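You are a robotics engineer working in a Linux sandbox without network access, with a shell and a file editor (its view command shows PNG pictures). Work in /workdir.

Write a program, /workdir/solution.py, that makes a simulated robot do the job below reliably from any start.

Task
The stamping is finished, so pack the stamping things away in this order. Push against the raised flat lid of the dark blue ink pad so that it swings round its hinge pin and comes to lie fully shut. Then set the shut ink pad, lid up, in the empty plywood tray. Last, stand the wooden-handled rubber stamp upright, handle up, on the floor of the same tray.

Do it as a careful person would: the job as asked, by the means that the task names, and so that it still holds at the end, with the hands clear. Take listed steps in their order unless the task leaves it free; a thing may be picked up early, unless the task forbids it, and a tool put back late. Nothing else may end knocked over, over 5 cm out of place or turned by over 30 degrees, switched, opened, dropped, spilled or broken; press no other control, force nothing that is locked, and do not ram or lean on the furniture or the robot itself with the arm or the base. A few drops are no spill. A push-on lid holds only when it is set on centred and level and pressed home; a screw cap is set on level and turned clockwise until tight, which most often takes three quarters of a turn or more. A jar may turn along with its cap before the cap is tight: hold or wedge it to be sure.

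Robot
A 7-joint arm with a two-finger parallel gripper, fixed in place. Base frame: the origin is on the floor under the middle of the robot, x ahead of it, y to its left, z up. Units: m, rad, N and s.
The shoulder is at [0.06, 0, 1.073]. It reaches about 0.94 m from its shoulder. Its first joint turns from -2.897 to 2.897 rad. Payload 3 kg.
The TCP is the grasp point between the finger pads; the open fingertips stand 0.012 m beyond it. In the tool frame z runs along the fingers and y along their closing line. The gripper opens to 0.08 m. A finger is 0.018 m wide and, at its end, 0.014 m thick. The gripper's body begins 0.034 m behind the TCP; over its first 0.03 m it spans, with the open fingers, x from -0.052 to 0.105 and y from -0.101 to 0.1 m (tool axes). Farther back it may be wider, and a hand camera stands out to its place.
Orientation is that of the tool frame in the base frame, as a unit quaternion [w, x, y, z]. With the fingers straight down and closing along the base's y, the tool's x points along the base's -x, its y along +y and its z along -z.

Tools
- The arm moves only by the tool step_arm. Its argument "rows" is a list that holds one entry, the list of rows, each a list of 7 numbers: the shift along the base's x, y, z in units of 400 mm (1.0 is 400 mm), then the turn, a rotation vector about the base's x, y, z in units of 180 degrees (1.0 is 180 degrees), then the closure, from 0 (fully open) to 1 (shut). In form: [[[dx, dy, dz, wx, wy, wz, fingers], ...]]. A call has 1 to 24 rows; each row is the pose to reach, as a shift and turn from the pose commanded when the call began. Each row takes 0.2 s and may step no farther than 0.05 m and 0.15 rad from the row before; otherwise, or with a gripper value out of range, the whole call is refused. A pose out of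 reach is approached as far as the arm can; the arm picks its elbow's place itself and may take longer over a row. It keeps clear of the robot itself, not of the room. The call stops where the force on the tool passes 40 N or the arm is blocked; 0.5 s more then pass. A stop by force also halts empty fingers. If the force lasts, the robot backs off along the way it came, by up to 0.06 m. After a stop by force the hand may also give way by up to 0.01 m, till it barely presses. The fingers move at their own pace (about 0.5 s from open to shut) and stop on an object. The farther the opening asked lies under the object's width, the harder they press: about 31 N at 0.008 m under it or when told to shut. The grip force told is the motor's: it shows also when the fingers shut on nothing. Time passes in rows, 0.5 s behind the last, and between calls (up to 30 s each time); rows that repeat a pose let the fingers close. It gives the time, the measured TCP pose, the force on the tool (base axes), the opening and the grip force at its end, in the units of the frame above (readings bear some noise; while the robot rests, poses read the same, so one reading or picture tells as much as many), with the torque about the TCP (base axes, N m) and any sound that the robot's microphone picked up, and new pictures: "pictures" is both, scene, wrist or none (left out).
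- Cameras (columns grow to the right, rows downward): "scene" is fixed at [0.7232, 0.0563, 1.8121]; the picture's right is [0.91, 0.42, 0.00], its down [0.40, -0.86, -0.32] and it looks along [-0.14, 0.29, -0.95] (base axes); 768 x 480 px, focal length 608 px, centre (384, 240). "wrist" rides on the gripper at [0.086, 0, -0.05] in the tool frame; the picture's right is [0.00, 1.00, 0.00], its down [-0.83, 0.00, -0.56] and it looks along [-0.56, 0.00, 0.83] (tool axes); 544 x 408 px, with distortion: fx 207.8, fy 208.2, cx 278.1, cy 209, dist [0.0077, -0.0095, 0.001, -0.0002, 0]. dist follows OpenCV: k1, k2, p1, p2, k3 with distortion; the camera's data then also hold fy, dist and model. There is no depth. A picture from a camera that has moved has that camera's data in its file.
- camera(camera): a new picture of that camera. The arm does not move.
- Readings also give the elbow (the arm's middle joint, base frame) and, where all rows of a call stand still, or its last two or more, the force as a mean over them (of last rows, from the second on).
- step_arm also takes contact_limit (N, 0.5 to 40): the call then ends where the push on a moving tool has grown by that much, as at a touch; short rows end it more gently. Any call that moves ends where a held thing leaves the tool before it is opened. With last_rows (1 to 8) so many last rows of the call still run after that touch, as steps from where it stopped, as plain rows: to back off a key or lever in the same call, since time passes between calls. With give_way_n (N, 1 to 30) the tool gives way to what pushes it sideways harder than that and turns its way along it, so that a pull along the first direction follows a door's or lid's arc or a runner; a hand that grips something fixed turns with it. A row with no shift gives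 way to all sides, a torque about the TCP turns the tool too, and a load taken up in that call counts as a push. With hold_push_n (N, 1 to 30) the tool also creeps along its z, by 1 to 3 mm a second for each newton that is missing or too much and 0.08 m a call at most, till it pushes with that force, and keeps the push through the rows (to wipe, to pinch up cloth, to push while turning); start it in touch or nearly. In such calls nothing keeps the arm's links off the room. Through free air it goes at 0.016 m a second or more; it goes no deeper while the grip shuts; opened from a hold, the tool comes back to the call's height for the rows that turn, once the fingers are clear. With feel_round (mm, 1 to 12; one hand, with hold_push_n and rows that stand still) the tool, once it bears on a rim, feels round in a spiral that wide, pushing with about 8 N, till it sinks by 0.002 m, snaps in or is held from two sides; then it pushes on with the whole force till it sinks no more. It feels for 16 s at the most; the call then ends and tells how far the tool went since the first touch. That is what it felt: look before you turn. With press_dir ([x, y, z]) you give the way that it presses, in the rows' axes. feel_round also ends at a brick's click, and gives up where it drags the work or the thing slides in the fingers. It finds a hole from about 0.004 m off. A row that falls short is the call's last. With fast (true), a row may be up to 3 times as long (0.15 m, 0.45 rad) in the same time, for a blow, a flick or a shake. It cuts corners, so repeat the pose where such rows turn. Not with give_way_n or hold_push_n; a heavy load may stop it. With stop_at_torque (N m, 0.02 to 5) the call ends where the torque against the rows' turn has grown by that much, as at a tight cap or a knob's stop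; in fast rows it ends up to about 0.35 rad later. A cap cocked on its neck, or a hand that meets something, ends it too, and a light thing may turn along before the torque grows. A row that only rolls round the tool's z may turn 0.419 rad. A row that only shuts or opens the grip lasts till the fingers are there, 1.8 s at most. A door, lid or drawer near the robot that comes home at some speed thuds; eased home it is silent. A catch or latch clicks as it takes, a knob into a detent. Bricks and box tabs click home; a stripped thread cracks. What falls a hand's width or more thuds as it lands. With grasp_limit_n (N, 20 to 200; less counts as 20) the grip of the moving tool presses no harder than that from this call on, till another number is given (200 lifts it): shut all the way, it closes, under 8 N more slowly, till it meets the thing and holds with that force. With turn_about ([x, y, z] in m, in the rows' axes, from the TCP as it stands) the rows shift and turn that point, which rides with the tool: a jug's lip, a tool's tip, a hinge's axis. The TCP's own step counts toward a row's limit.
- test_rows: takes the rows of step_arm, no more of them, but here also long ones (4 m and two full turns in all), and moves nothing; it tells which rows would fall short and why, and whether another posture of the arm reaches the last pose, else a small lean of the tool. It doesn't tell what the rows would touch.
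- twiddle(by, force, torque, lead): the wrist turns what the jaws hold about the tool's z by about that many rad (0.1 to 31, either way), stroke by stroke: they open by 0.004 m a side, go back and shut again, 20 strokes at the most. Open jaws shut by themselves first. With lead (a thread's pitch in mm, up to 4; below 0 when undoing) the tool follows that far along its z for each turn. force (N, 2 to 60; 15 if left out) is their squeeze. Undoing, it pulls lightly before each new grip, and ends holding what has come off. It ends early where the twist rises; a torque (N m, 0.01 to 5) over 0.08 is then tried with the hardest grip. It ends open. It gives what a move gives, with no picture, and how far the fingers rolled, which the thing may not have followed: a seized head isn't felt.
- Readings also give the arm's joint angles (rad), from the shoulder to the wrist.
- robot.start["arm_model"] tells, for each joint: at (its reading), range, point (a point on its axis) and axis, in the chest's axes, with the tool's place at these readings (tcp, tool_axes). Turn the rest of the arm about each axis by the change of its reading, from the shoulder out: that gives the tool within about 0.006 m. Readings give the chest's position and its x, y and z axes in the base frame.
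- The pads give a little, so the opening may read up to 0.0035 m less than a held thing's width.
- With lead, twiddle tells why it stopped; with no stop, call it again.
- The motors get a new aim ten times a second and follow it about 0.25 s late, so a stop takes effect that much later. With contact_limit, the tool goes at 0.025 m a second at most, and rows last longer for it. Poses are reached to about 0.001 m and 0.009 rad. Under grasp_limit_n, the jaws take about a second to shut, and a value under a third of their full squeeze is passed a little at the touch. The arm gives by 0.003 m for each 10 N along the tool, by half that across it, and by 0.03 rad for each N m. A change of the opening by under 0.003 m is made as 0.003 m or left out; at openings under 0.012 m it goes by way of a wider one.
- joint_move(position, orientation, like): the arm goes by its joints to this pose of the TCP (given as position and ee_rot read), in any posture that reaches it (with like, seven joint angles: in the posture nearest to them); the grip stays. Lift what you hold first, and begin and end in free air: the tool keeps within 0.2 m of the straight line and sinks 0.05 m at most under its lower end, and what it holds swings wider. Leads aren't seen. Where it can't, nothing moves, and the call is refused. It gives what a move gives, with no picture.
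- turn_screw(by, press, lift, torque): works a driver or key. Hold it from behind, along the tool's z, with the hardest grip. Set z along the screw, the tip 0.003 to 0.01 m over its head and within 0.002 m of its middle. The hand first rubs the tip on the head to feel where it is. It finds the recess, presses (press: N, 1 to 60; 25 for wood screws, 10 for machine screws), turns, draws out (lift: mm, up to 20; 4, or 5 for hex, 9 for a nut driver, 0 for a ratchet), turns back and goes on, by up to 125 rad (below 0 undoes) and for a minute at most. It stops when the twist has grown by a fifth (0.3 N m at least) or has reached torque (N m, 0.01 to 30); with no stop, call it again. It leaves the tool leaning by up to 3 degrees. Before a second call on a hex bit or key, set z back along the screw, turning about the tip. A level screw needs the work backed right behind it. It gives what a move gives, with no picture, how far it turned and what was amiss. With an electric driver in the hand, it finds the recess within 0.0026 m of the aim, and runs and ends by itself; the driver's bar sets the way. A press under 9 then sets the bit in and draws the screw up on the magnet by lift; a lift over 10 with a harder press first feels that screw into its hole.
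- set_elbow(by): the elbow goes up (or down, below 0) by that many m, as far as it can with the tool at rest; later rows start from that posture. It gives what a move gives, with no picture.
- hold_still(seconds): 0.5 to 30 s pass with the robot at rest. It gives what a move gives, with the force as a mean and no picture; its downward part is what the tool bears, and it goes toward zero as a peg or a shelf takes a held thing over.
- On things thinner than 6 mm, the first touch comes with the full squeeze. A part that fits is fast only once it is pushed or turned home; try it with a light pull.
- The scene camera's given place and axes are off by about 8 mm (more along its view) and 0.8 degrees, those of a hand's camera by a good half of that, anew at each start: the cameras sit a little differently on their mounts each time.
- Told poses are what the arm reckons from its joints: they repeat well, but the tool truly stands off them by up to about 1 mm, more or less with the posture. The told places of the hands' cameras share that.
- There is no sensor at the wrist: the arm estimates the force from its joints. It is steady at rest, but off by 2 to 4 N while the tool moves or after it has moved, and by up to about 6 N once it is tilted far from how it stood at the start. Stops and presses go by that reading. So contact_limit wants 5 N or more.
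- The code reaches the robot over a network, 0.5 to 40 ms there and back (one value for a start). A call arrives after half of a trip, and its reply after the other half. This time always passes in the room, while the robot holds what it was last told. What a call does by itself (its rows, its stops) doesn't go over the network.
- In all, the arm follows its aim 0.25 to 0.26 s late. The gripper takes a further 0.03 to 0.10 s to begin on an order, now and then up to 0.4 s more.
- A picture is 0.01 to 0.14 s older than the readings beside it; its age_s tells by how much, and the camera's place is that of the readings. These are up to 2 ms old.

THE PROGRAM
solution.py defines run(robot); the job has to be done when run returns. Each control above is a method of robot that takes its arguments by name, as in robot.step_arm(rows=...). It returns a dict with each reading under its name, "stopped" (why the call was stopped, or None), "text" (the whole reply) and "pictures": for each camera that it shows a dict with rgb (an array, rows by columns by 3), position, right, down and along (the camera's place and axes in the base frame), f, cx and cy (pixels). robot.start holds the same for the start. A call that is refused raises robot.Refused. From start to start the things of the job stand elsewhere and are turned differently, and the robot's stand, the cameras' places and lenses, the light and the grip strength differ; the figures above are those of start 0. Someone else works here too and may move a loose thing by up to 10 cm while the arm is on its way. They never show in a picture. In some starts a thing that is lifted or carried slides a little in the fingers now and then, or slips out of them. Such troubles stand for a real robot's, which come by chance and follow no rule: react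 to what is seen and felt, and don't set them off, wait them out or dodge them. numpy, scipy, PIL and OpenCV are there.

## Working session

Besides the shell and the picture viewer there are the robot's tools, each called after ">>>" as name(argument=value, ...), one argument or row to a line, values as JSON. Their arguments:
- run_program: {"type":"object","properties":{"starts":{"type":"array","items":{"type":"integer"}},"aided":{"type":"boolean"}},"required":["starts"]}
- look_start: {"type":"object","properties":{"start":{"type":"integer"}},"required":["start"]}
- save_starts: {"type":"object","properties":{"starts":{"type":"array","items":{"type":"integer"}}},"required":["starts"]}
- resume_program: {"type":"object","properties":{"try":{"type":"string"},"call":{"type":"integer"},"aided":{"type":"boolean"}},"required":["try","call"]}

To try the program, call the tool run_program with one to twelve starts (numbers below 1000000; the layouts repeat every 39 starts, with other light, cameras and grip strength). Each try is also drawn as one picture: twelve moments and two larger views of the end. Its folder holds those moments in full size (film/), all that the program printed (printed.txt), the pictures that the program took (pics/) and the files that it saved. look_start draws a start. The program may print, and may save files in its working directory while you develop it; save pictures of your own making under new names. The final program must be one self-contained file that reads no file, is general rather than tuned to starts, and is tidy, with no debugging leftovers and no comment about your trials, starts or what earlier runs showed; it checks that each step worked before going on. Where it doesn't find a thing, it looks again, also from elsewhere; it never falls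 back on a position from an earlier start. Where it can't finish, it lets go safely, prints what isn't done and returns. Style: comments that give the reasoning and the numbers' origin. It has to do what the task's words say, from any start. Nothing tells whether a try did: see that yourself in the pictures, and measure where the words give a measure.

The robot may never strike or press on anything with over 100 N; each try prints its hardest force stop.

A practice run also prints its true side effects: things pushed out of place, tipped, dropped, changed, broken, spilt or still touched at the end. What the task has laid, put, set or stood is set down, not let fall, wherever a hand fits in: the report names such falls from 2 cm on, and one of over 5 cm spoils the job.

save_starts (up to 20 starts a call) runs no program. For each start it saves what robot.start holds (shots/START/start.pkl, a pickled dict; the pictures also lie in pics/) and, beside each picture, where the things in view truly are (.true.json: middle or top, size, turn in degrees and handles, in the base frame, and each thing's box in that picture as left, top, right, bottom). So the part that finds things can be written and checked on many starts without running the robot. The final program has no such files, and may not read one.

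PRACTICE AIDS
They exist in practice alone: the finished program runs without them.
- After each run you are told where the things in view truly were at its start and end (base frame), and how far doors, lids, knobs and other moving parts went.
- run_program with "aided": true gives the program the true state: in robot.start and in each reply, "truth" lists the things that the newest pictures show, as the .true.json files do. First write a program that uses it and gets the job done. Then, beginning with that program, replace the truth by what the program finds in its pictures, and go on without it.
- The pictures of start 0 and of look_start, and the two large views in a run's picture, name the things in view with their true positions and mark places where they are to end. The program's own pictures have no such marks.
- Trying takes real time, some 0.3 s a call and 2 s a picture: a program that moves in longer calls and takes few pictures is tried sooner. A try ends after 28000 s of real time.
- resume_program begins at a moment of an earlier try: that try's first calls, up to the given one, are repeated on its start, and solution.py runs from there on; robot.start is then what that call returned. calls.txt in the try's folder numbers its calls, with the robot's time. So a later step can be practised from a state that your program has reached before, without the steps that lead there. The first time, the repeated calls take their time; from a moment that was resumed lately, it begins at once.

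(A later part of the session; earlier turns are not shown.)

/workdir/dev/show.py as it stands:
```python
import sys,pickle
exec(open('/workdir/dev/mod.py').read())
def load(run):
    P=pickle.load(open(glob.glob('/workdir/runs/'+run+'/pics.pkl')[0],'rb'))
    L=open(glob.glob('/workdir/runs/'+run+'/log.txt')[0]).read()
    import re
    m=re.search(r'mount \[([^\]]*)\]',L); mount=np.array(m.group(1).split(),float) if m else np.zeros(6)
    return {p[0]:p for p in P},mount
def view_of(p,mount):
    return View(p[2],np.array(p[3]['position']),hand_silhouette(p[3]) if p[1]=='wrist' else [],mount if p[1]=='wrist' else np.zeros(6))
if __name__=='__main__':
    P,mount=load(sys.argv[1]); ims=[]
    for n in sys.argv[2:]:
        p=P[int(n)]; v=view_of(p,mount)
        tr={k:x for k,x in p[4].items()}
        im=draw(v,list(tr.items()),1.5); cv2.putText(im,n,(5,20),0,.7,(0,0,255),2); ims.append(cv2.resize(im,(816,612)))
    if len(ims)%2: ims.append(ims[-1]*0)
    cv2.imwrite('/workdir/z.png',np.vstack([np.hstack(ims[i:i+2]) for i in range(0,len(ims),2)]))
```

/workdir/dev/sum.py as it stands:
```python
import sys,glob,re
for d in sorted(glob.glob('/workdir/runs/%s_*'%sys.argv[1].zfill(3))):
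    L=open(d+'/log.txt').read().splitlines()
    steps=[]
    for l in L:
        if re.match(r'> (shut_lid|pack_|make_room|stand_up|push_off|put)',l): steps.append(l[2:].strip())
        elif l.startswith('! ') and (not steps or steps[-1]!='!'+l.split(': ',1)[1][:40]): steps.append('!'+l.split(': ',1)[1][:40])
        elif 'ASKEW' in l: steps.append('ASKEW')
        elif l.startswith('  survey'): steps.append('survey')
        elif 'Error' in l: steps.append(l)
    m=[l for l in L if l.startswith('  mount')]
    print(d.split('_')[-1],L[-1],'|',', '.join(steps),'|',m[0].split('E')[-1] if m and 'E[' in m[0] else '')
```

>>> run_program(
  starts=[39,64,74,40,41,42,43,44],
  aided=true,
)

```text
start 39: the program ran to its end; ended at 224 s after 128 calls; force stops 0; side effects: none; picture: runs/007_start39/film.png
truly, at the start (base frame, m): lid of the ink pad middle [0.911, 0.201, 0.806], turned to 105.0 degrees (shut 0.0, open 180.0); ink pad middle [0.863, 0.192, 0.767], turned -79.0 degrees; plywood tray top [0.432, 0.52, 0.765], turned 95.0 degrees; rubber stamp middle [0.75, 0.29, 0.795], turned 73.0 degrees; plywood tray middle [0.432, 0.52, 0.771], turned 95.0 degrees
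truly, at the end (base frame, m): lid of the ink pad middle [0.435, 0.486, 0.781], turned to -0.0 degrees (shut 0.0, open 180.0); ink pad middle [0.435, 0.486, 0.772], turned -85.0 degrees; plywood tray top [0.432, 0.52, 0.765], turned 95.0 degrees; rubber stamp middle [0.43, 0.584, 0.8], turned -176.0 degrees; plywood tray middle [0.432, 0.52, 0.771], turned 95.0 degrees; padauk pipe bowl middle [0.657, 0.634, 0.776], turned -130.0 degrees; oblong dish middle [0.688, 0.625, 0.769], turned -43.0 degrees; bloodwood pipe stem middle [0.525, 0.79, 0.794], turned 18.0 degrees; bloodwood pipe bowl middle [0.524, 0.789, 0.778], turned 18.0 degrees; pat of beeswax middle [0.739, 0.56, 0.769], turned -80.0 degrees; padauk pipe stem middle [0.728, 0.618, 0.776], turned 131.0 degrees; paper towel middle [0.693, 0.672, 0.76], its own corners [[0.417, 0.75, 0.761], [0.771, 0.396, 0.762], [0.968, 0.594, 0.763], [0.615, 0.948, 0.76]], 100% lying open; blue polishing cloth middle [0.707, 0.678, 0.773], its own corners [[0.671, 0.671, 0.767], [0.713, 0.645, 0.77], [0.738, 0.684, 0.765], [0.7, 0.713, 0.768]], 94% lying open; rubber ring middle [0.595, 0.804, 0.785]; walnut pipe stem middle [0.585, 0.817, 0.795], turned 10.0 degrees; walnut pipe bowl middle [0.585, 0.817, 0.779], turned 10.0 degrees
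truly, parts that move: lid of the ink pad turns from 0 (shut) to 180 (open) degrees: 105 at the start, -0 to 105 on the way, -0 at the end; left eye shield of the buffer turns from 0 (shut) to 95 (open) degrees: -0 at the start, -0 to -0 on the way, -0 at the end; switch of the buffer turns from -12 (shut) to 12 (open) degrees: -12 at the start, -12 to -12 on the way, -12 at the end; wheels of the buffer turns from 0 (shut) to 360 (open) degrees: 0 at the start, 0 to 0 on the way, 0 at the end; right eye shield of the buffer turns from 0 (shut) to 95 (open) degrees: -0 at the start, -0 to -0 on the way, -0 at the end
Trouble: something is no longer where it was.
Trouble: something is no longer where it was.
Trouble: something is no longer where it was.
Trouble: something is no longer where it was.
Trouble: something is no longer where it was.
Packed away.

start 64: the program ran to its end; ended at 128 s after 82 calls; force stops 0; side effects: none; picture: runs/007_start64/film.png
truly, at the start (base frame, m): lid of the ink pad middle [0.446, 0.755, 0.806], turned to 105.0 degrees (shut 0.0, open 180.0); ink pad middle [0.48, 0.72, 0.767], turned 44.0 degrees; plywood tray top [0.179, 0.684, 0.765], turned 93.0 degrees; rubber stamp middle [0.334, 0.763, 0.795], turned 177.0 degrees; plywood tray middle [0.179, 0.684, 0.771], turned 93.0 degrees
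truly, at the end (base frame, m): lid of the ink pad middle [0.181, 0.649, 0.781], turned to -0.0 degrees (shut 0.0, open 180.0); ink pad middle [0.181, 0.649, 0.772], turned 93.0 degrees; plywood tray top [0.179, 0.684, 0.765], turned 93.0 degrees; rubber stamp middle [0.179, 0.749, 0.8], turned -178.0 degrees; plywood tray middle [0.179, 0.684, 0.771], turned 93.0 degrees; pat of beeswax middle [0.127, 0.919, 0.769], turned -35.0 degrees; padauk pipe bowl middle [0.017, 0.913, 0.776], turned -85.0 degrees; oblong dish middle [0.045, 0.928, 0.769], turned 2.0 degrees; padauk pipe stem middle [0.078, 0.952, 0.776], turned 176.0 degrees; lid middle [0.325, 0.985, 0.78], turned 12.0 degrees; paper towel middle [0.015, 0.965, 0.76], its own corners [[-0.235, 0.825, 0.761], [0.265, 0.825, 0.762], [0.265, 1.105, 0.763], [-0.235, 1.105, 0.76]], 100% lying open; blue polishing cloth middle [0.02, 0.98, 0.773], its own corners [[0.001, 0.949, 0.767], [0.048, 0.96, 0.77], [0.039, 1.006, 0.765], [-0.009, 0.999, 0.768]], 94% lying open; tin of paste wax middle [0.325, 0.985, 0.77], turned 12.0 degrees; rubber ring middle [0.064, 1.009, 0.762]
truly, parts that move: lid of the ink pad turns from 0 (shut) to 180 (open) degrees: 105 at the start, -0 to 105 on the way, -0 at the end; wheels of the buffer turns from 0 (shut) to 360 (open) degrees: 0 at the start, 0 to 0 on the way, 0 at the end; switch of the buffer turns from -12 (shut) to 12 (open) degrees: -12 at the start, -12 to -12 on the way, -12 at the end
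Packed away.

start 74: the program ran to its end; ended at 154 s after 97 calls; force stops 0; side effects: none; picture: runs/007_start74/film.png
truly, at the start (base frame, m): lid of the ink pad middle [0.842, 0.094, 0.806], turned to 105.0 degrees (shut 0.0, open 180.0); ink pad middle [0.795, 0.105, 0.767], turned -103.0 degrees; plywood tray top [0.317, 0.591, 0.765], turned 176.0 degrees; rubber stamp middle [0.686, 0.149, 0.795], turned -179.0 degrees
truly, at the end (base frame, m): lid of the ink pad middle [0.352, 0.59, 0.781], turned to -0.0 degrees (shut 0.0, open 180.0); ink pad middle [0.352, 0.59, 0.772], turned -4.0 degrees; plywood tray top [0.317, 0.591, 0.765], turned 176.0 degrees; rubber stamp middle [0.255, 0.594, 0.8], turned -95.0 degrees; plywood tray middle [0.317, 0.591, 0.771], turned 176.0 degrees; bloodwood pipe stem middle [0.489, 0.754, 0.794], turned 18.0 degrees; bloodwood pipe bowl middle [0.489, 0.754, 0.778], turned 18.0 degrees; walnut pipe stem middle [0.55, 0.781, 0.795], turned 10.0 degrees; padauk pipe bowl middle [0.621, 0.598, 0.776], turned -130.0 degrees; walnut pipe bowl middle [0.55, 0.781, 0.779], turned 10.0 degrees; order list middle [0.521, 0.831, 0.761], its own corners [[0.348, 0.797, 0.76], [0.51, 0.654, 0.761], [0.694, 0.864, 0.76], [0.532, 1.007, 0.76]], 100% lying open; oblong dish middle [0.653, 0.589, 0.769], turned -43.0 degrees; maple pipe stem middle [0.595, 0.8, 0.794], turned 17.0 degrees; paper towel middle [0.657, 0.637, 0.76], its own corners [[0.382, 0.714, 0.761], [0.735, 0.361, 0.762], [0.933, 0.559, 0.763], [0.58, 0.912, 0.76]], 100% lying open; maple pipe bowl middle [0.595, 0.8, 0.778], turned 17.0 degrees; blue polishing cloth middle [0.671, 0.643, 0.773], its own corners [[0.636, 0.636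, 0.767], [0.678, 0.61, 0.77], [0.703, 0.649, 0.765], [0.664, 0.678, 0.768]], 94% lying open
truly, parts that move: lid of the ink pad turns from 0 (shut) to 180 (open) degrees: 105 at the start, -0 to 105 on the way, -0 at the end; switch of the buffer turns from -12 (shut) to 12 (open) degrees: -12 at the start, -12 to -12 on the way, -12 at the end; left eye shield of the buffer turns from 0 (shut) to 95 (open) degrees: -0 at the start, -0 to -0 on the way, -0 at the end; wheels of the buffer turns from 0 (shut) to 360 (open) degrees: 0 at the start, 0 to 0 on the way, 0 at the end
Packed away.

start 40: the program ran to its end; ended at 111 s after 72 calls; force stops 0; side effects: none; picture: runs/007_start40/film.png
truly, at the start (base frame, m): lid of the ink pad middle [0.433, 0.641, 0.806], turned to 105.0 degrees (shut 0.0, open 180.0); ink pad middle [0.445, 0.594, 0.767], turned 14.0 degrees; plywood tray top [0.081, 0.561, 0.765], turned -76.0 degrees; rubber stamp middle [0.28, 0.585, 0.795], turned 71.0 degrees; plywood tray middle [0.081, 0.561, 0.771], turned -76.0 degrees
truly, at the end (base frame, m): lid of the ink pad middle [0.09, 0.527, 0.781], turned to -0.0 degrees (shut 0.0, open 180.0); ink pad middle [0.09, 0.527, 0.772], turned 104.0 degrees; plywood tray top [0.081, 0.561, 0.765], turned -76.0 degrees; rubber stamp middle [0.072, 0.62, 0.8], turned -166.0 degrees; plywood tray middle [0.081, 0.561, 0.771], turned -76.0 degrees; padauk pipe bowl middle [0.067, 0.813, 0.776], turned -85.0 degrees; oblong dish middle [0.095, 0.828, 0.769], turned 2.0 degrees; pat of beeswax middle [0.177, 0.819, 0.769], turned -35.0 degrees; padauk pipe stem middle [0.128, 0.852, 0.776], turned 176.0 degrees; paper towel middle [0.065,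 0.865, 0.76], its own corners [[-0.185, 0.725, 0.761], [0.315, 0.725, 0.762], [0.315, 1.005, 0.763], [-0.185, 1.005, 0.76]], 100% lying open; blue polishing cloth middle [0.07, 0.88, 0.773], its own corners [[0.051, 0.849, 0.767], [0.098, 0.86, 0.77], [0.089, 0.906, 0.765], [0.041, 0.899, 0.768]], 94% lying open; rubber ring middle [-0.12, 0.83, 0.785]; bloodwood pipe stem middle [-0.137, 0.829, 0.794], turned 63.0 degrees; bloodwood pipe bowl middle [-0.137, 0.829, 0.778], turned 63.0 degrees
truly, parts that move: lid of the ink pad turns from 0 (shut) to 180 (open) degrees: 105 at the start, -0 to 105 on the way, -0 at the end; switch of the buffer turns from -12 (shut) to 12 (open) degrees: -12 at the start, -12 to -12 on the way, -12 at the end; wheels of the buffer turns from 0 (shut) to 360 (open) degrees: 0 at the start, 0 to 0 on the way, 0 at the end
Packed away.

start 41: the program ran to its end; ended at 149 s after 90 calls; force stops 0; side effects: none; picture: runs/007_start41/film.png
truly, at the start (base frame, m): lid of the ink pad middle [0.492, 0.754, 0.806], turned to 105.0 degrees (shut 0.0, open 180.0); ink pad middle [0.514, 0.711, 0.767], turned 27.0 degrees; plywood tray top [0.068, 0.589, 0.765], turned 55.0 degrees; rubber stamp middle [0.411, 0.553, 0.795], turned 180.0 degrees; plywood tray middle [0.068, 0.589, 0.771], turned 55.0 degrees
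truly, at the end (base frame, m): lid of the ink pad middle [0.088, 0.621, 0.781], turned to -0.0 degrees (shut 0.0, open 180.0); ink pad middle [0.088, 0.621, 0.772], turned 55.0 degrees; plywood tray top [0.068, 0.589, 0.765], turned 55.0 degrees; rubber stamp middle [0.035, 0.537, 0.8], turned 146.0 degrees; plywood tray middle [0.068, 0.589, 0.771], turned 55.0 degrees; pat of beeswax middle [0.077, 0.869, 0.769], turned -35.0 degrees; padauk pipe bowl middle [-0.033, 0.863, 0.776], turned -85.0 degrees; oblong dish middle [-0.005, 0.878, 0.769], turned 2.0 degrees; padauk pipe stem middle [0.028, 0.902, 0.776], turned 176.0 degrees; paper towel middle [-0.035, 0.915, 0.76], its own corners [[-0.285, 0.775, 0.761], [0.215, 0.775, 0.762], [0.215, 1.055, 0.763], [-0.285, 1.055, 0.76]], 100% lying open; blue polishing cloth middle [-0.03, 0.93, 0.773], its own corners [[-0.049, 0.899, 0.767], [-0.002, 0.91, 0.77], [-0.011, 0.956, 0.765], [-0.059, 0.949, 0.768]], 94% lying open; rubber ring middle [0.014, 0.959, 0.762]; lid middle [0.275, 0.935, 0.78], turned 12.0 degrees; tin of paste wax middle [0.275, 0.935, 0.77], turned 12.0 degrees; rubber ring middle [0.029, 0.982, 0.762]
truly, parts that move: lid of the ink pad turns from 0 (shut) to 180 (open) degrees: 105 at the start, -0 to 105 on the way, -0 at the end; switch of the buffer turns from -12 (shut) to 12 (open) degrees: -12 at the start, -12 to -12 on the way, -12 at the end; left eye shield of the buffer turns from 0 (shut) to 95 (open) degrees: -0 at the start, -0 to -0 on the way, -0 at the end; wheels of the buffer turns from 0 (shut) to 360 (open) degrees: 0 at the start, 0 to 0 on the way, 0 at the end; right eye shield of the buffer turns from 0 (shut) to 95 (open) degrees: -0 at the start, -0 to -0 on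 the way, -0 at the end
Packed away.

start 42: the program ran to its end; ended at 124 s after 75 calls; force stops 0; side effects: none; picture: runs/007_start42/film.png
truly, at the start (base frame, m): lid of the ink pad middle [0.885, 0.06, 0.806], turned to 105.0 degrees (shut 0.0, open 180.0); ink pad middle [0.853, 0.024, 0.767], turned -42.0 degrees; plywood tray top [0.301, 0.55, 0.765], turned 169.0 degrees; rubber stamp middle [0.61, 0.247, 0.795], turned -133.0 degrees
truly, at the end (base frame, m): lid of the ink pad middle [0.337, 0.542, 0.781], turned to -0.0 degrees (shut 0.0, open 180.0); ink pad middle [0.337, 0.542, 0.772], turned -11.0 degrees; plywood tray top [0.301, 0.55, 0.765], turned 169.0 degrees; rubber stamp middle [0.24, 0.558, 0.8], turned -102.0 degrees; plywood tray middle [0.301, 0.55, 0.771], turned 169.0 degrees; bloodwood pipe stem middle [0.454, 0.789, 0.794], turned 18.0 degrees; padauk pipe bowl middle [0.586, 0.634, 0.776], turned -130.0 degrees; rubber ring middle [0.466, 0.778, 0.785]; bloodwood pipe bowl middle [0.454, 0.789, 0.778], turned 18.0 degrees; oblong dish middle [0.617, 0.625, 0.769], turned -43.0 degrees; walnut pipe stem middle [0.515, 0.817, 0.795], turned 10.0 degrees; paper towel middle [0.622, 0.672, 0.76], its own corners [[0.346, 0.75, 0.761], [0.7, 0.396, 0.762], [0.898, 0.594, 0.763], [0.544, 0.948, 0.76]], 100% lying open; walnut pipe bowl middle [0.515, 0.817, 0.779], turned 10.0 degrees; padauk pipe stem middle [0.657, 0.618, 0.776], turned 131.0 degrees; blue polishing cloth middle [0.636, 0.678, 0.773], its own corners [[0.601, 0.671, 0.767], [0.642, 0.645, 0.77], [0.667, 0.684, 0.765], [0.629, 0.713, 0.768]], 94% lying open; pat of beeswax middle [0.669, 0.56, 0.769], turned -80.0 degrees
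truly, parts that move: lid of the ink pad turns from 0 (shut) to 180 (open) degrees: 105 at the start, -0 to 105 on the way, -0 at the end; switch of the buffer turns from -12 (shut) to 12 (open) degrees: -12 at the start, -12 to -12 on the way, -12 at the end; right eye shield of the buffer turns from 0 (shut) to 95 (open) degrees: -0 at the start, -0 to -0 on the way, -0 at the end; wheels of the buffer turns from 0 (shut) to 360 (open) degrees: 0 at the start, 0 to 0 on the way, 0 at the end; left eye shield of the buffer turns from 0 (shut) to 95 (open) degrees: -0 at the start, -0 to -0 on the way, -0 at the end
Packed away.

start 43: the program ran to its end; ended at 220 s after 140 calls; force stops 0; side effects: none; picture: runs/007_start43/film.png
truly, at the start (base frame, m): lid of the ink pad middle [0.646, 0.181, 0.806], turned to 105.0 degrees (shut 0.0, open 180.0); ink pad middle [0.635, 0.133, 0.767], turned -13.0 degrees; plywood tray top [0.283, 0.55, 0.765], turned 33.0 degrees; rubber stamp middle [0.64, 0.398, 0.795], turned 133.0 degrees
truly, at the end (base frame, m): lid of the ink pad middle [0.293, 0.599, 0.781], turned to -0.0 degrees (shut 0.0, open 180.0); ink pad middle [0.292, 0.599, 0.772], turned 36.0 degrees; plywood tray top [0.276, 0.561, 0.765], turned 36.0 degrees; rubber stamp middle [0.229, 0.523, 0.8], turned 128.0 degrees; plywood tray middle [0.276, 0.561, 0.771], turned 36.0 degrees; bloodwood pipe stem middle [0.454, 0.789, 0.794], turned 18.0 degrees; rubber ring middle [0.466, 0.778, 0.785]; bloodwood pipe bowl middle [0.454, 0.789, 0.778], turned 18.0 degrees; padauk pipe bowl middle [0.586, 0.634, 0.776], turned -130.0 degrees; walnut pipe stem middle [0.515, 0.817, 0.795], turned 10.0 degrees; rubber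 ring middle [0.525, 0.804, 0.785]; walnut pipe bowl middle [0.515, 0.817, 0.779], turned 10.0 degrees; oblong dish middle [0.617, 0.625, 0.769], turned -43.0 degrees; order list middle [0.486, 0.866, 0.761], its own corners [[0.313, 0.832, 0.76], [0.475, 0.69, 0.761], [0.659, 0.899, 0.76], [0.497, 1.042, 0.76]], 100% lying open; maple pipe stem middle [0.559, 0.835, 0.794], turned 17.0 degrees; paper towel middle [0.622, 0.672, 0.76], its own corners [[0.346, 0.75, 0.761], [0.7, 0.396, 0.762], [0.898, 0.594, 0.763], [0.544, 0.948, 0.76]], 100% lying open
truly, parts that move: lid of the ink pad turns from 0 (shut) to 180 (open) degrees: 105 at the start, -0 to 105 on the way, -0 at the end
Trouble: the pad slipped out of the fingers.
Trouble: the pad slipped out of the fingers.
Packed away.

start 44: the program ran to its end; ended at 105 s after 73 calls; force stops 0; side effects: none; picture: runs/007_start44/film.png
truly, at the start (base frame, m): lid of the ink pad middle [0.364, 0.534, 0.806], turned to 105.0 degrees (shut 0.0, open 180.0); ink pad middle [0.32, 0.554, 0.767], turned -115.0 degrees; plywood tray top [0.045, 0.651, 0.765], turned 135.0 degrees; rubber stamp middle [0.143, 0.738, 0.795], turned -32.0 degrees; bar of hard wax middle [0.587, 0.573, 0.771], turned -56.0 degrees; yellow rag middle [0.486, 0.647, 0.762], its own corners [[0.398, 0.636, 0.762], [0.495, 0.561, 0.761], [0.567, 0.659, 0.765], [0.47, 0.73, 0.763]], 95% lying open
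truly, at the end (base frame, m): lid of the ink pad middle [0.071, 0.627, 0.781], turned to -0.0 degrees (shut 0.0, open 180.0); ink pad middle [0.071, 0.627, 0.772], turned -45.0 degrees; plywood tray top [0.045, 0.651, 0.765], turned 135.0 degrees; rubber stamp middle [0.003, 0.701, 0.8], turned 45.0 degrees; plywood tray middle [0.045, 0.651, 0.771], turned 135.0 degrees; pat of beeswax middle [0.138, 0.949, 0.769], turned -80.0 degrees; lid middle [0.325, 0.856, 0.78], turned -33.0 degrees; tin of paste wax middle [0.325, 0.856, 0.77], turned -33.0 degrees; bar of buffing compound middle [0.396, 0.764, 0.771], turned -31.0 degrees; oblong dish middle [0.087, 1.013, 0.769], turned -43.0 degrees
truly, parts that move: lid of the ink pad turns from 0 (shut) to 180 (open) degrees: 105 at the start, -0 to 105 on the way, -0 at the end; switch of the buffer turns from -12 (shut) to 12 (open) degrees: -12 at the start, -12 to -12 on the way, -12 at the end; wheels of the buffer turns from 0 (shut) to 360 (open) degrees: 0 at the start, 0 to 0 on the way, 0 at the end; right eye shield of the buffer turns from 0 (shut) to 95 (open) degrees: -0 at the start, -0 to -0 on the way, -0 at the end
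Packed away.
```

```bash
cd /workdir; python3 dev/sum.py 7 | cut -c1-420; head -1 runs/007_start39/log.txt | cut -c1-300; grep -B5 "^! take\|^! shut" runs/007_start39/log.txt | head -7 | cut -c1-150; grep -h -B1 "set_" runs/007_start*/log.txt | head -6 | cut -c1-130; echo; sed -n '/slipped/,$p' runs/007_start43/log.txt | grep "^>\|^!\|obs\|ASK\|TOUCH" | cut -c1-130 | head -48
```

```text
start39 END calls 128 real 386 | survey, shut_lid, !something is no longer where it was, shut_lid, !something is no longer where it was, shut_lid, !something is no longer where it was, shut_lid, !something is no longer where it was, shut_lid, pack_pad, !something is no longer where it was, pack_pad, pack_pad, shut_lid, pack_stamp | [-0.4 -0.9 0.0 y0.2 L105.0]
start40 END calls 72 real 203 | survey, shut_lid, pack_pad, shut_lid, pack_stamp | [-0.1 0.6 0.0 y0.2 L105.0]
start41 END calls 90 real 270 | survey, shut_lid, pack_pad, pack_pad, shut_lid, ASKEW, pack_stamp | [-0.2 1.1 0.0 y0.2 L105.0]
start42 END calls 75 real 219 | survey, shut_lid, pack_pad, shut_lid, pack_stamp | [0.8 -2.7 0.0 y0.3 L105.0]
start43 END calls 140 real 371 | survey, shut_lid, pack_pad, !the pad slipped out of the fingers, survey, shut_lid, pack_pad, shut_lid, pack_pad, !the pad slipped out of the fingers, ASKEW, shut_lid, ASKEW, pack_pad, pack_stamp | [-0.7 0.8 0.0 y-0.1 L105.0]
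start44 END calls 73 real 194 | survey, shut_lid, pack_pad, shut_lid, pack_stamp | [0.7 0.4 0.0 y-0.1 L105.0]
start64 END calls 82 real 234 | survey, shut_lid, pack_pad, pack_pad, shut_lid, pack_stamp | [0.1 1.9 0.0 y-0.4 L105.0]
start74 END calls 97 real 282 | survey, shut_lid, pack_pad, make_room, put, pack_pad, shut_lid, ASKEW, pack_stamp | [-0.3 -1.1 0.0 y0.4 L105.0]
camera keys ['stopped', 'text', 'taken', 'truth', 'pictures']
   #13 t30.1 step n20 p[0.8867 0.2332 0.9003] lean33 rho-0.57 q-0.08,-0.65 F[ 1.3  0.7 -0.3] w0.0800  
   #14 t32.2 step n8 p[0.9392 0.2062 0.8999] lean45 rho0.04 q-0.17,-0.13 F[ 0.9  0.2 -1.7] w0.0800  
     fit pad n1 share 0.98 tint,vis 0.99 0.02 pad(0.862 0.190 0.760 y-79 t0 l104.3) E[-1.0 -1.7 0.0 y0.1 L105.0]
     fit pad n1 share 0.72 tint,vis 0.97 0.99 pad(0.932 0.204 0.760 y101 t0 l70.3) E[69.0 11.7 0.0 y-179.7 L105.0]
  obs#15 pad(0.932 0.204 0.760 y101 t0 l70.3) E[69.0 11.7 0.0 y-179.7 L105.0] unsure:
! shut_lid: something is no longer where it was
--
   #8 t13.8 step n12 p[0.0808 0.5767 0.93  ] lean0 rho-2.35 q0.80,-2.09 F[-0.1  0.8 -1.2] w0.0800  
   #9 t14.8 set_ n0 p[0.0805 0.5765 0.93  ] lean0 rho-2.35 q0.63,-2.16 F[ 0.1  0.5 -1.1] w0.0800  
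--
   #2 t5.6 step n19 p[0.4997 0.6894 0.9   ] lean12 rho0.80 q0.64,1.05 F[0.8 0.6 0.4] w0.0801  
   #3 t6.9 set_ n0 p[0.4993 0.6902 0.8998] lean12 rho0.80 q0.33,0.94 F[ 0.4 -0.2  1.3] w0.0801  
--

! pack_pad: the pad slipped out of the fingers
> empty
> look tray
  obs#36 tray(0.283 0.550 0.760 y33 t0) E[-0.1 0.4 0.0 y-0.0] unsure: stamp pad
> look stamp
  obs#38 stamp(0.639 0.399 0.760 y134 t0) E[-1.3 0.6 0.0 y1.3] unsure: pad
> look pad
  obs#40 pad(0.313 0.570 0.765 y33 t0 l0.0) E[-323.7 436.6 5.0 y47.1 L-0.0] unsure: pad
  obs#43 pad(0.636 0.134 0.760 y-14 t0 l-0.1) E[-1.5 1.1 0.0 y0.1 L-0.0] unsure:
> shut_lid
  obs#45 pad(0.635 0.134 0.760 y-14 t0 l1.0) E[-1.8 0.7 0.0 y0.4 L-0.0] unsure:
   #49 t83.8 step n4 p[0.6295 0.1116 0.7894] lean0 rho-1.13 q-0.30,-1.37 F[ 0.2 -0.7 -0.5] w0.0000 8 r 3: TOUCH; the commanded pos
> look pad
  obs#52 pad(0.636 0.134 0.760 y-14 t0 l0.3) E[-1.5 1.0 0.0 y0.3 L-0.0] unsure:
> pack_pad
> take pad
  obs#54 pad(0.636 0.134 0.760 y-14 t0 l-0.5) E[-0.8 0.7 0.0 y0.1 L-0.0] unsure:
  obs#56 pad(0.636 0.133 0.760 y-14 t0 l0.2) E[-0.5 0.5 0.0 y0.4 L-0.0] unsure:
> straddle pad
> lower
   #65 t110.0 step n10 p[0.3127 0.5701 0.7888] lean0 rho-2.57 q0.13,-2.47 F[-1.  -0.9 -0.7] w0.0742 6 r 7: TOUCH; the commanded po
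> look tray
  obs#69 tray(0.283 0.550 0.760 y33 t0) E[-0.5 0.3 0.0 y-0.0] unsure: pad
> look pad
  obs#71 pad(0.313 0.570 0.765 y33 t0 l7.8) E[-0.9 0.4 0.0 y0.2 L8.6] unsure:
> shut_lid
  obs#73 pad(0.313 0.571 0.765 y34 t0 l9.2) E[-1.1 0.6 0.0 y0.6 L8.6] unsure:
   #77 t127.3 step n6 p[0.326  0.5523 0.7942] lean0 rho-1.02 q-0.07,-1.07 F[-0.9 -0.1  0.3] w0.0000 8 r 5: TOUCH; the commanded po
> look pad
  obs#80 pad(0.313 0.572 0.765 y33 t0 l1.1) E[-1.8 1.1 0.0 y-0.0 L-0.0] unsure:
> pack_pad
> take pad
  obs#82 pad(0.312 0.570 0.765 y34 t0 l-1.8) E[-2.8 -0.7 0.0 y0.6 L-0.0] unsure:
  obs#84 pad(0.313 0.571 0.765 y33 t0 l0.0) E[-1.7 -0.0 0.0 y0.4 L-0.0] unsure:
> straddle pad
! pack_pad: the pad slipped out of the fingers
> empty
> look tray
  obs#92 tray(0.276 0.562 0.760 y36 t0) E[-0.2 1.0 0.0 y-0.1] unsure: stamp pad
> look stamp
  obs#94 stamp(0.639 0.399 0.760 y135 t0) E[-1.1 0.7 0.0 y1.6] unsure: pad
> look pad
  obs#96 pad(0.291 0.599 0.765 y36 t0 l9.9) E[-1.4 0.1 0.0 y-0.1 L10.5] unsure:
  ASKEW pad(0.290 0.600 0.765 y36 t0 l9.7) E[-1.8 0.7 0.0 y0.1 L10.5]
> shut_lid
  obs#104 pad(0.289 0.603 0.765 y36 t0 l10.6) E[-3.4 4.0 0.0 y0.0 L10.5] unsure:
   #108 t174.9 step n6 p[0.3035 0.582  0.7943] lean0 rho-1.03 q-0.01,-1.03 F[-0.7  0.1 -0.8] w0.0000 8 r 4: TOUCH; the commanded p
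> look pad
```

```bash
cd /workdir; grep -n "" runs/007_start43/log.txt | grep "#2[5-9] \|#3[0-4] \|#6[0-7] \|#8[5-9] \|#90 \|gapes\|fit tray.*vis 0.[0-9]* 0" | cut -c1-150 | tail -32; sed -n '/#108 /,$p' runs/007_start43/log.txt | grep "^>\|^!\|obs\|ASK" | cut -c1-130 | head -12; python3 dev/show.py 007_start43 63 92 96 104
```

```text
38:   #25 t44.1 step n11 p[0.6344 0.1324 0.8087] lean0 rho-2.68 q0.19,-2.55 F[ 0.8  0.6 -1. ] w0.0799 8 
40:  obs#26 pad(0.635 0.132 0.760 y-13 t0 l0.5) E[-0.4 0.3 0.0 y-0.3 L-0.0] unsure:
42:   #27 t45.3 step n3 p[0.6347 0.1329 0.7957] lean0 rho-2.68 q0.19,-2.54 F[-0.9 -0.9 -1.6] w0.0799  
43:   #28 t47.2 step n7 p[0.6348 0.1321 0.7732] lean0 rho-2.69 q0.18,-2.54 F[-1.2 -0.1 -1.2] w0.0799 6 
44:   #29 t48.5 step n3 p[0.6346 0.1321 0.7731] lean0 rho-2.69 q0.18,-2.55 F[-1.2 -0.1 -1.3] w0.0745  
45:   #30 t50.0 step n3 p[0.6342 0.1319 0.8098] lean0 rho-2.69 q0.21,-2.56 F[-1.6 -0.8 -0.4] w0.0187  r 3: the held thing left the tool
46:   #31 t54.5 step n20 p[0.4343 0.4292 0.8095] lean0 rho-2.61 q0.39,-2.35 F[ 0.6 -2.2 -0.4] w0.0000  
47:   #32 t57.4 step n12 p[0.3133 0.5696 0.8099] lean0 rho-2.57 q0.44,-2.28 F[ 0.2  1.  -1.1] w0.0000  
51:   #33 t58.9 step n5 p[0.3129 0.5693 0.8993] lean0 rho-2.57 q0.54,-2.34 F[-1.2 -0.3 -1.4] w0.0000  
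52:   #34 t60.0 step n3 p[0.2832 0.5504 0.9301] lean0 rho-2.57 q0.60,-2.37 F[-0.2 -0.4 -2.8] w0.0796  
98:   #60 t99.8 step n3 p[0.6365 0.1332 0.8094] lean0 rho-2.68 q-0.12,-2.76 F[ 0.   0.1 -3.3] w0.0745  
99:   #61 t104.3 step n20 p[0.4354 0.4295 0.8093] lean0 rho-2.60 q0.05,-2.56 F[-0.2 -1.1 -2.6] w0.0745  
100:   #62 t107.2 step n12 p[0.3132 0.57   0.8095] lean0 rho-2.56 q0.13,-2.47 F[ 0.5 -0.5 -3. ] w0.0742  
101:  gapes#63 False pad(0.313 0.570 0.796 y33 t0 l0.0) E[2.2 -5.0 17.0 y-0.2 L26.6 T22]
102:     fit tray n1 share 0.92 tint,vis 0.85 0.42 tray(0.282 0.550 0.760 y33 t0) E[-0.8 -0.1 0.0 y0.0]
104:   #64 t108.1 step n2 p[0.3121 0.5695 0.8053] lean0 rho-2.57 q0.13,-2.48 F[-0.6 -2.4 -1.5] w0.0742  
105:   #65 t110.0 step n10 p[0.3127 0.5701 0.7888] lean0 rho-2.57 q0.13,-2.47 F[-1.  -0.9 -0.7] w0.0742 6 r 7: TOUCH; the commanded pose now lies on t
106:   #66 t111.3 step n3 p[0.3128 0.5692 0.7889] lean0 rho-2.57 q0.13,-2.47 F[-0.8  0.3 -1.5] w0.0799  
108:   #67 t113.0 step n6 p[0.3124 0.569  0.8996] lean0 rho-2.57 q0.19,-2.49 F[-0.5  0.9 -1.5] w0.0799  
141:     fit tray n1 share 0.92 tint,vis 0.59 0.96 tray(0.282 0.550 0.760 y33 t0) E[-0.7 -0.2 0.0 y-0.1]
145:   #85 t138.9 step n3 p[0.3131 0.5711 0.8003] lean0 rho-2.57 q0.17,-2.45 F[-0.3 -1.1 -1.3] w0.0799  
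146:   #86 t140.8 step n7 p[0.3132 0.5711 0.7783] lean0 rho-2.57 q0.14,-2.46 F[-1.3  0.2 -1.6] w0.0799 6 
147:   #87 t142.1 step n3 p[0.3131 0.5711 0.7783] lean0 rho-2.57 q0.14,-2.46 F[-1.4  0.2 -1.5] w0.0745  
148:   #88 t143.4 step n3 p[0.3132 0.571  0.8101] lean0 rho-2.57 q0.16,-2.46 F[-0.9  1.  -2. ] w0.0245  r 3: the held thing left the tool
149:   #89 t144.7 step n4 p[0.3126 0.5702 0.8091] lean0 rho-2.56 q0.15,-2.46 F[ 1.   0.7 -1.5] w0.0000  
153:   #90 t146.2 step n5 p[0.3125 0.57   0.8998] lean0 rho-2.56 q0.21,-2.48 F[-0.6 -0.8 -2.5] w0.0000  
243:     fit tray n1 share 0.78 tint,vis 0.64 0.84 tray(0.275 0.561 0.760 y36 t0) E[-1.3 0.4 0.0 y-0.1]
258:     fit tray n1 share 0.90 tint,vis 0.66 0.98 tray(0.274 0.561 0.760 y36 t0) E[-1.6 0.3 0.0 y-0.1]
> look pad
  obs#111 pad(0.290 0.603 0.765 y36 t0 l1.7) E[-1.9 3.7 0.0 y-0.2 L-0.0] unsure:
  ASKEW pad(0.291 0.600 0.765 y36 t0 l1.7) E[-1.1 1.0 0.0 y-0.3 L-0.0]
> pack_pad
> take pad
> pack_stamp
> take stamp
  obs#119 stamp(0.639 0.399 0.760 y133 t0) E[-1.3 0.7 0.0 y0.3] unsure:
  obs#121 stamp(0.639 0.399 0.760 y133 t0) E[-1.3 0.8 0.0 y0.3] unsure:
> straddle stamp
> lower
> look tray
```

View /workdir/z.png

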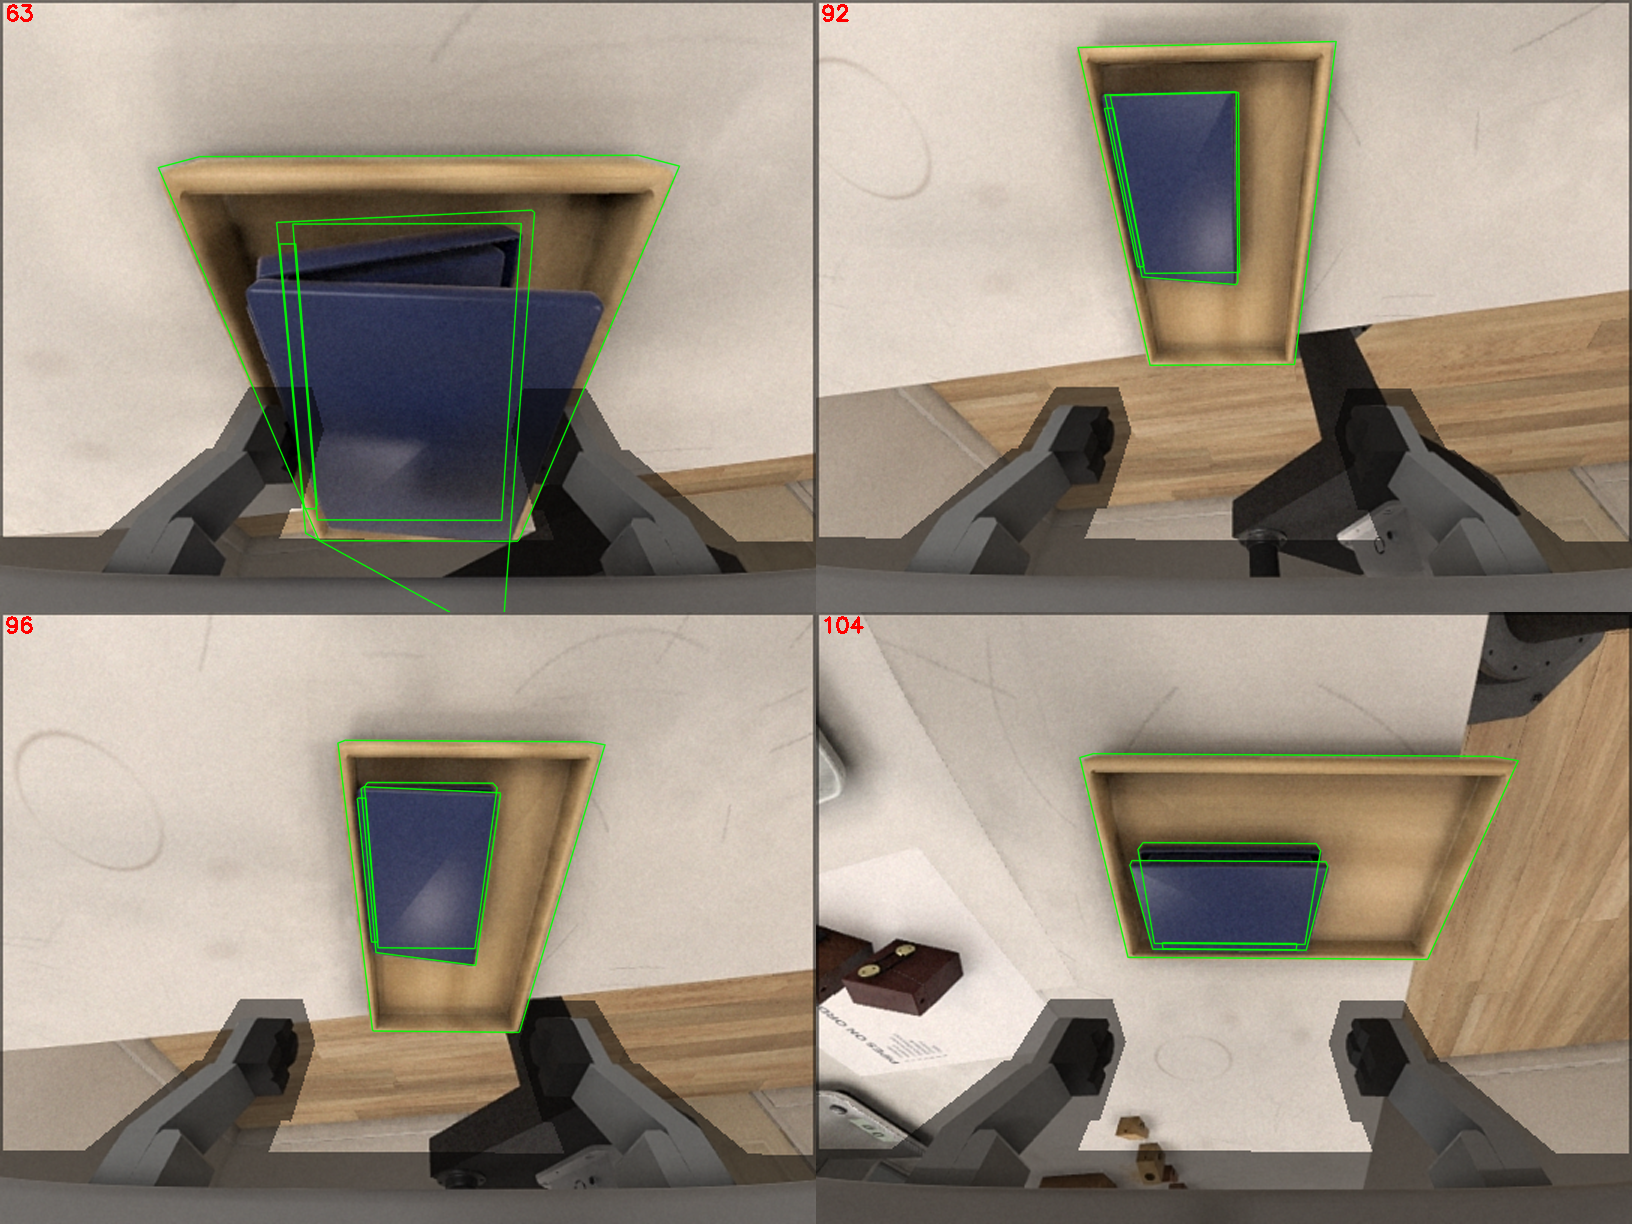

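```bash
cd /workdir; for d in runs/007_*; do echo -n "$d straddle rows: "; awk '/^> straddle/{n=0;f=1;next} f&&/^   #/{n++; if($0~/w0.07[2-7]|w0.02[0-9]/){printf "%d ",n; f=0}}' $d/log.txt; echo; done; python3 dev/show.py 007_start39 15 12
```

```text
runs/007_start39 straddle rows: 3 3 
runs/007_start40 straddle rows: 3 3 
runs/007_start41 straddle rows: 3 3 
runs/007_start42 straddle rows: 3 3 
runs/007_start43 straddle rows: 3 3 3 3 
runs/007_start44 straddle rows: 3 3 
runs/007_start64 straddle rows: 3 3 
runs/007_start74 straddle rows: 3 3 3 
```

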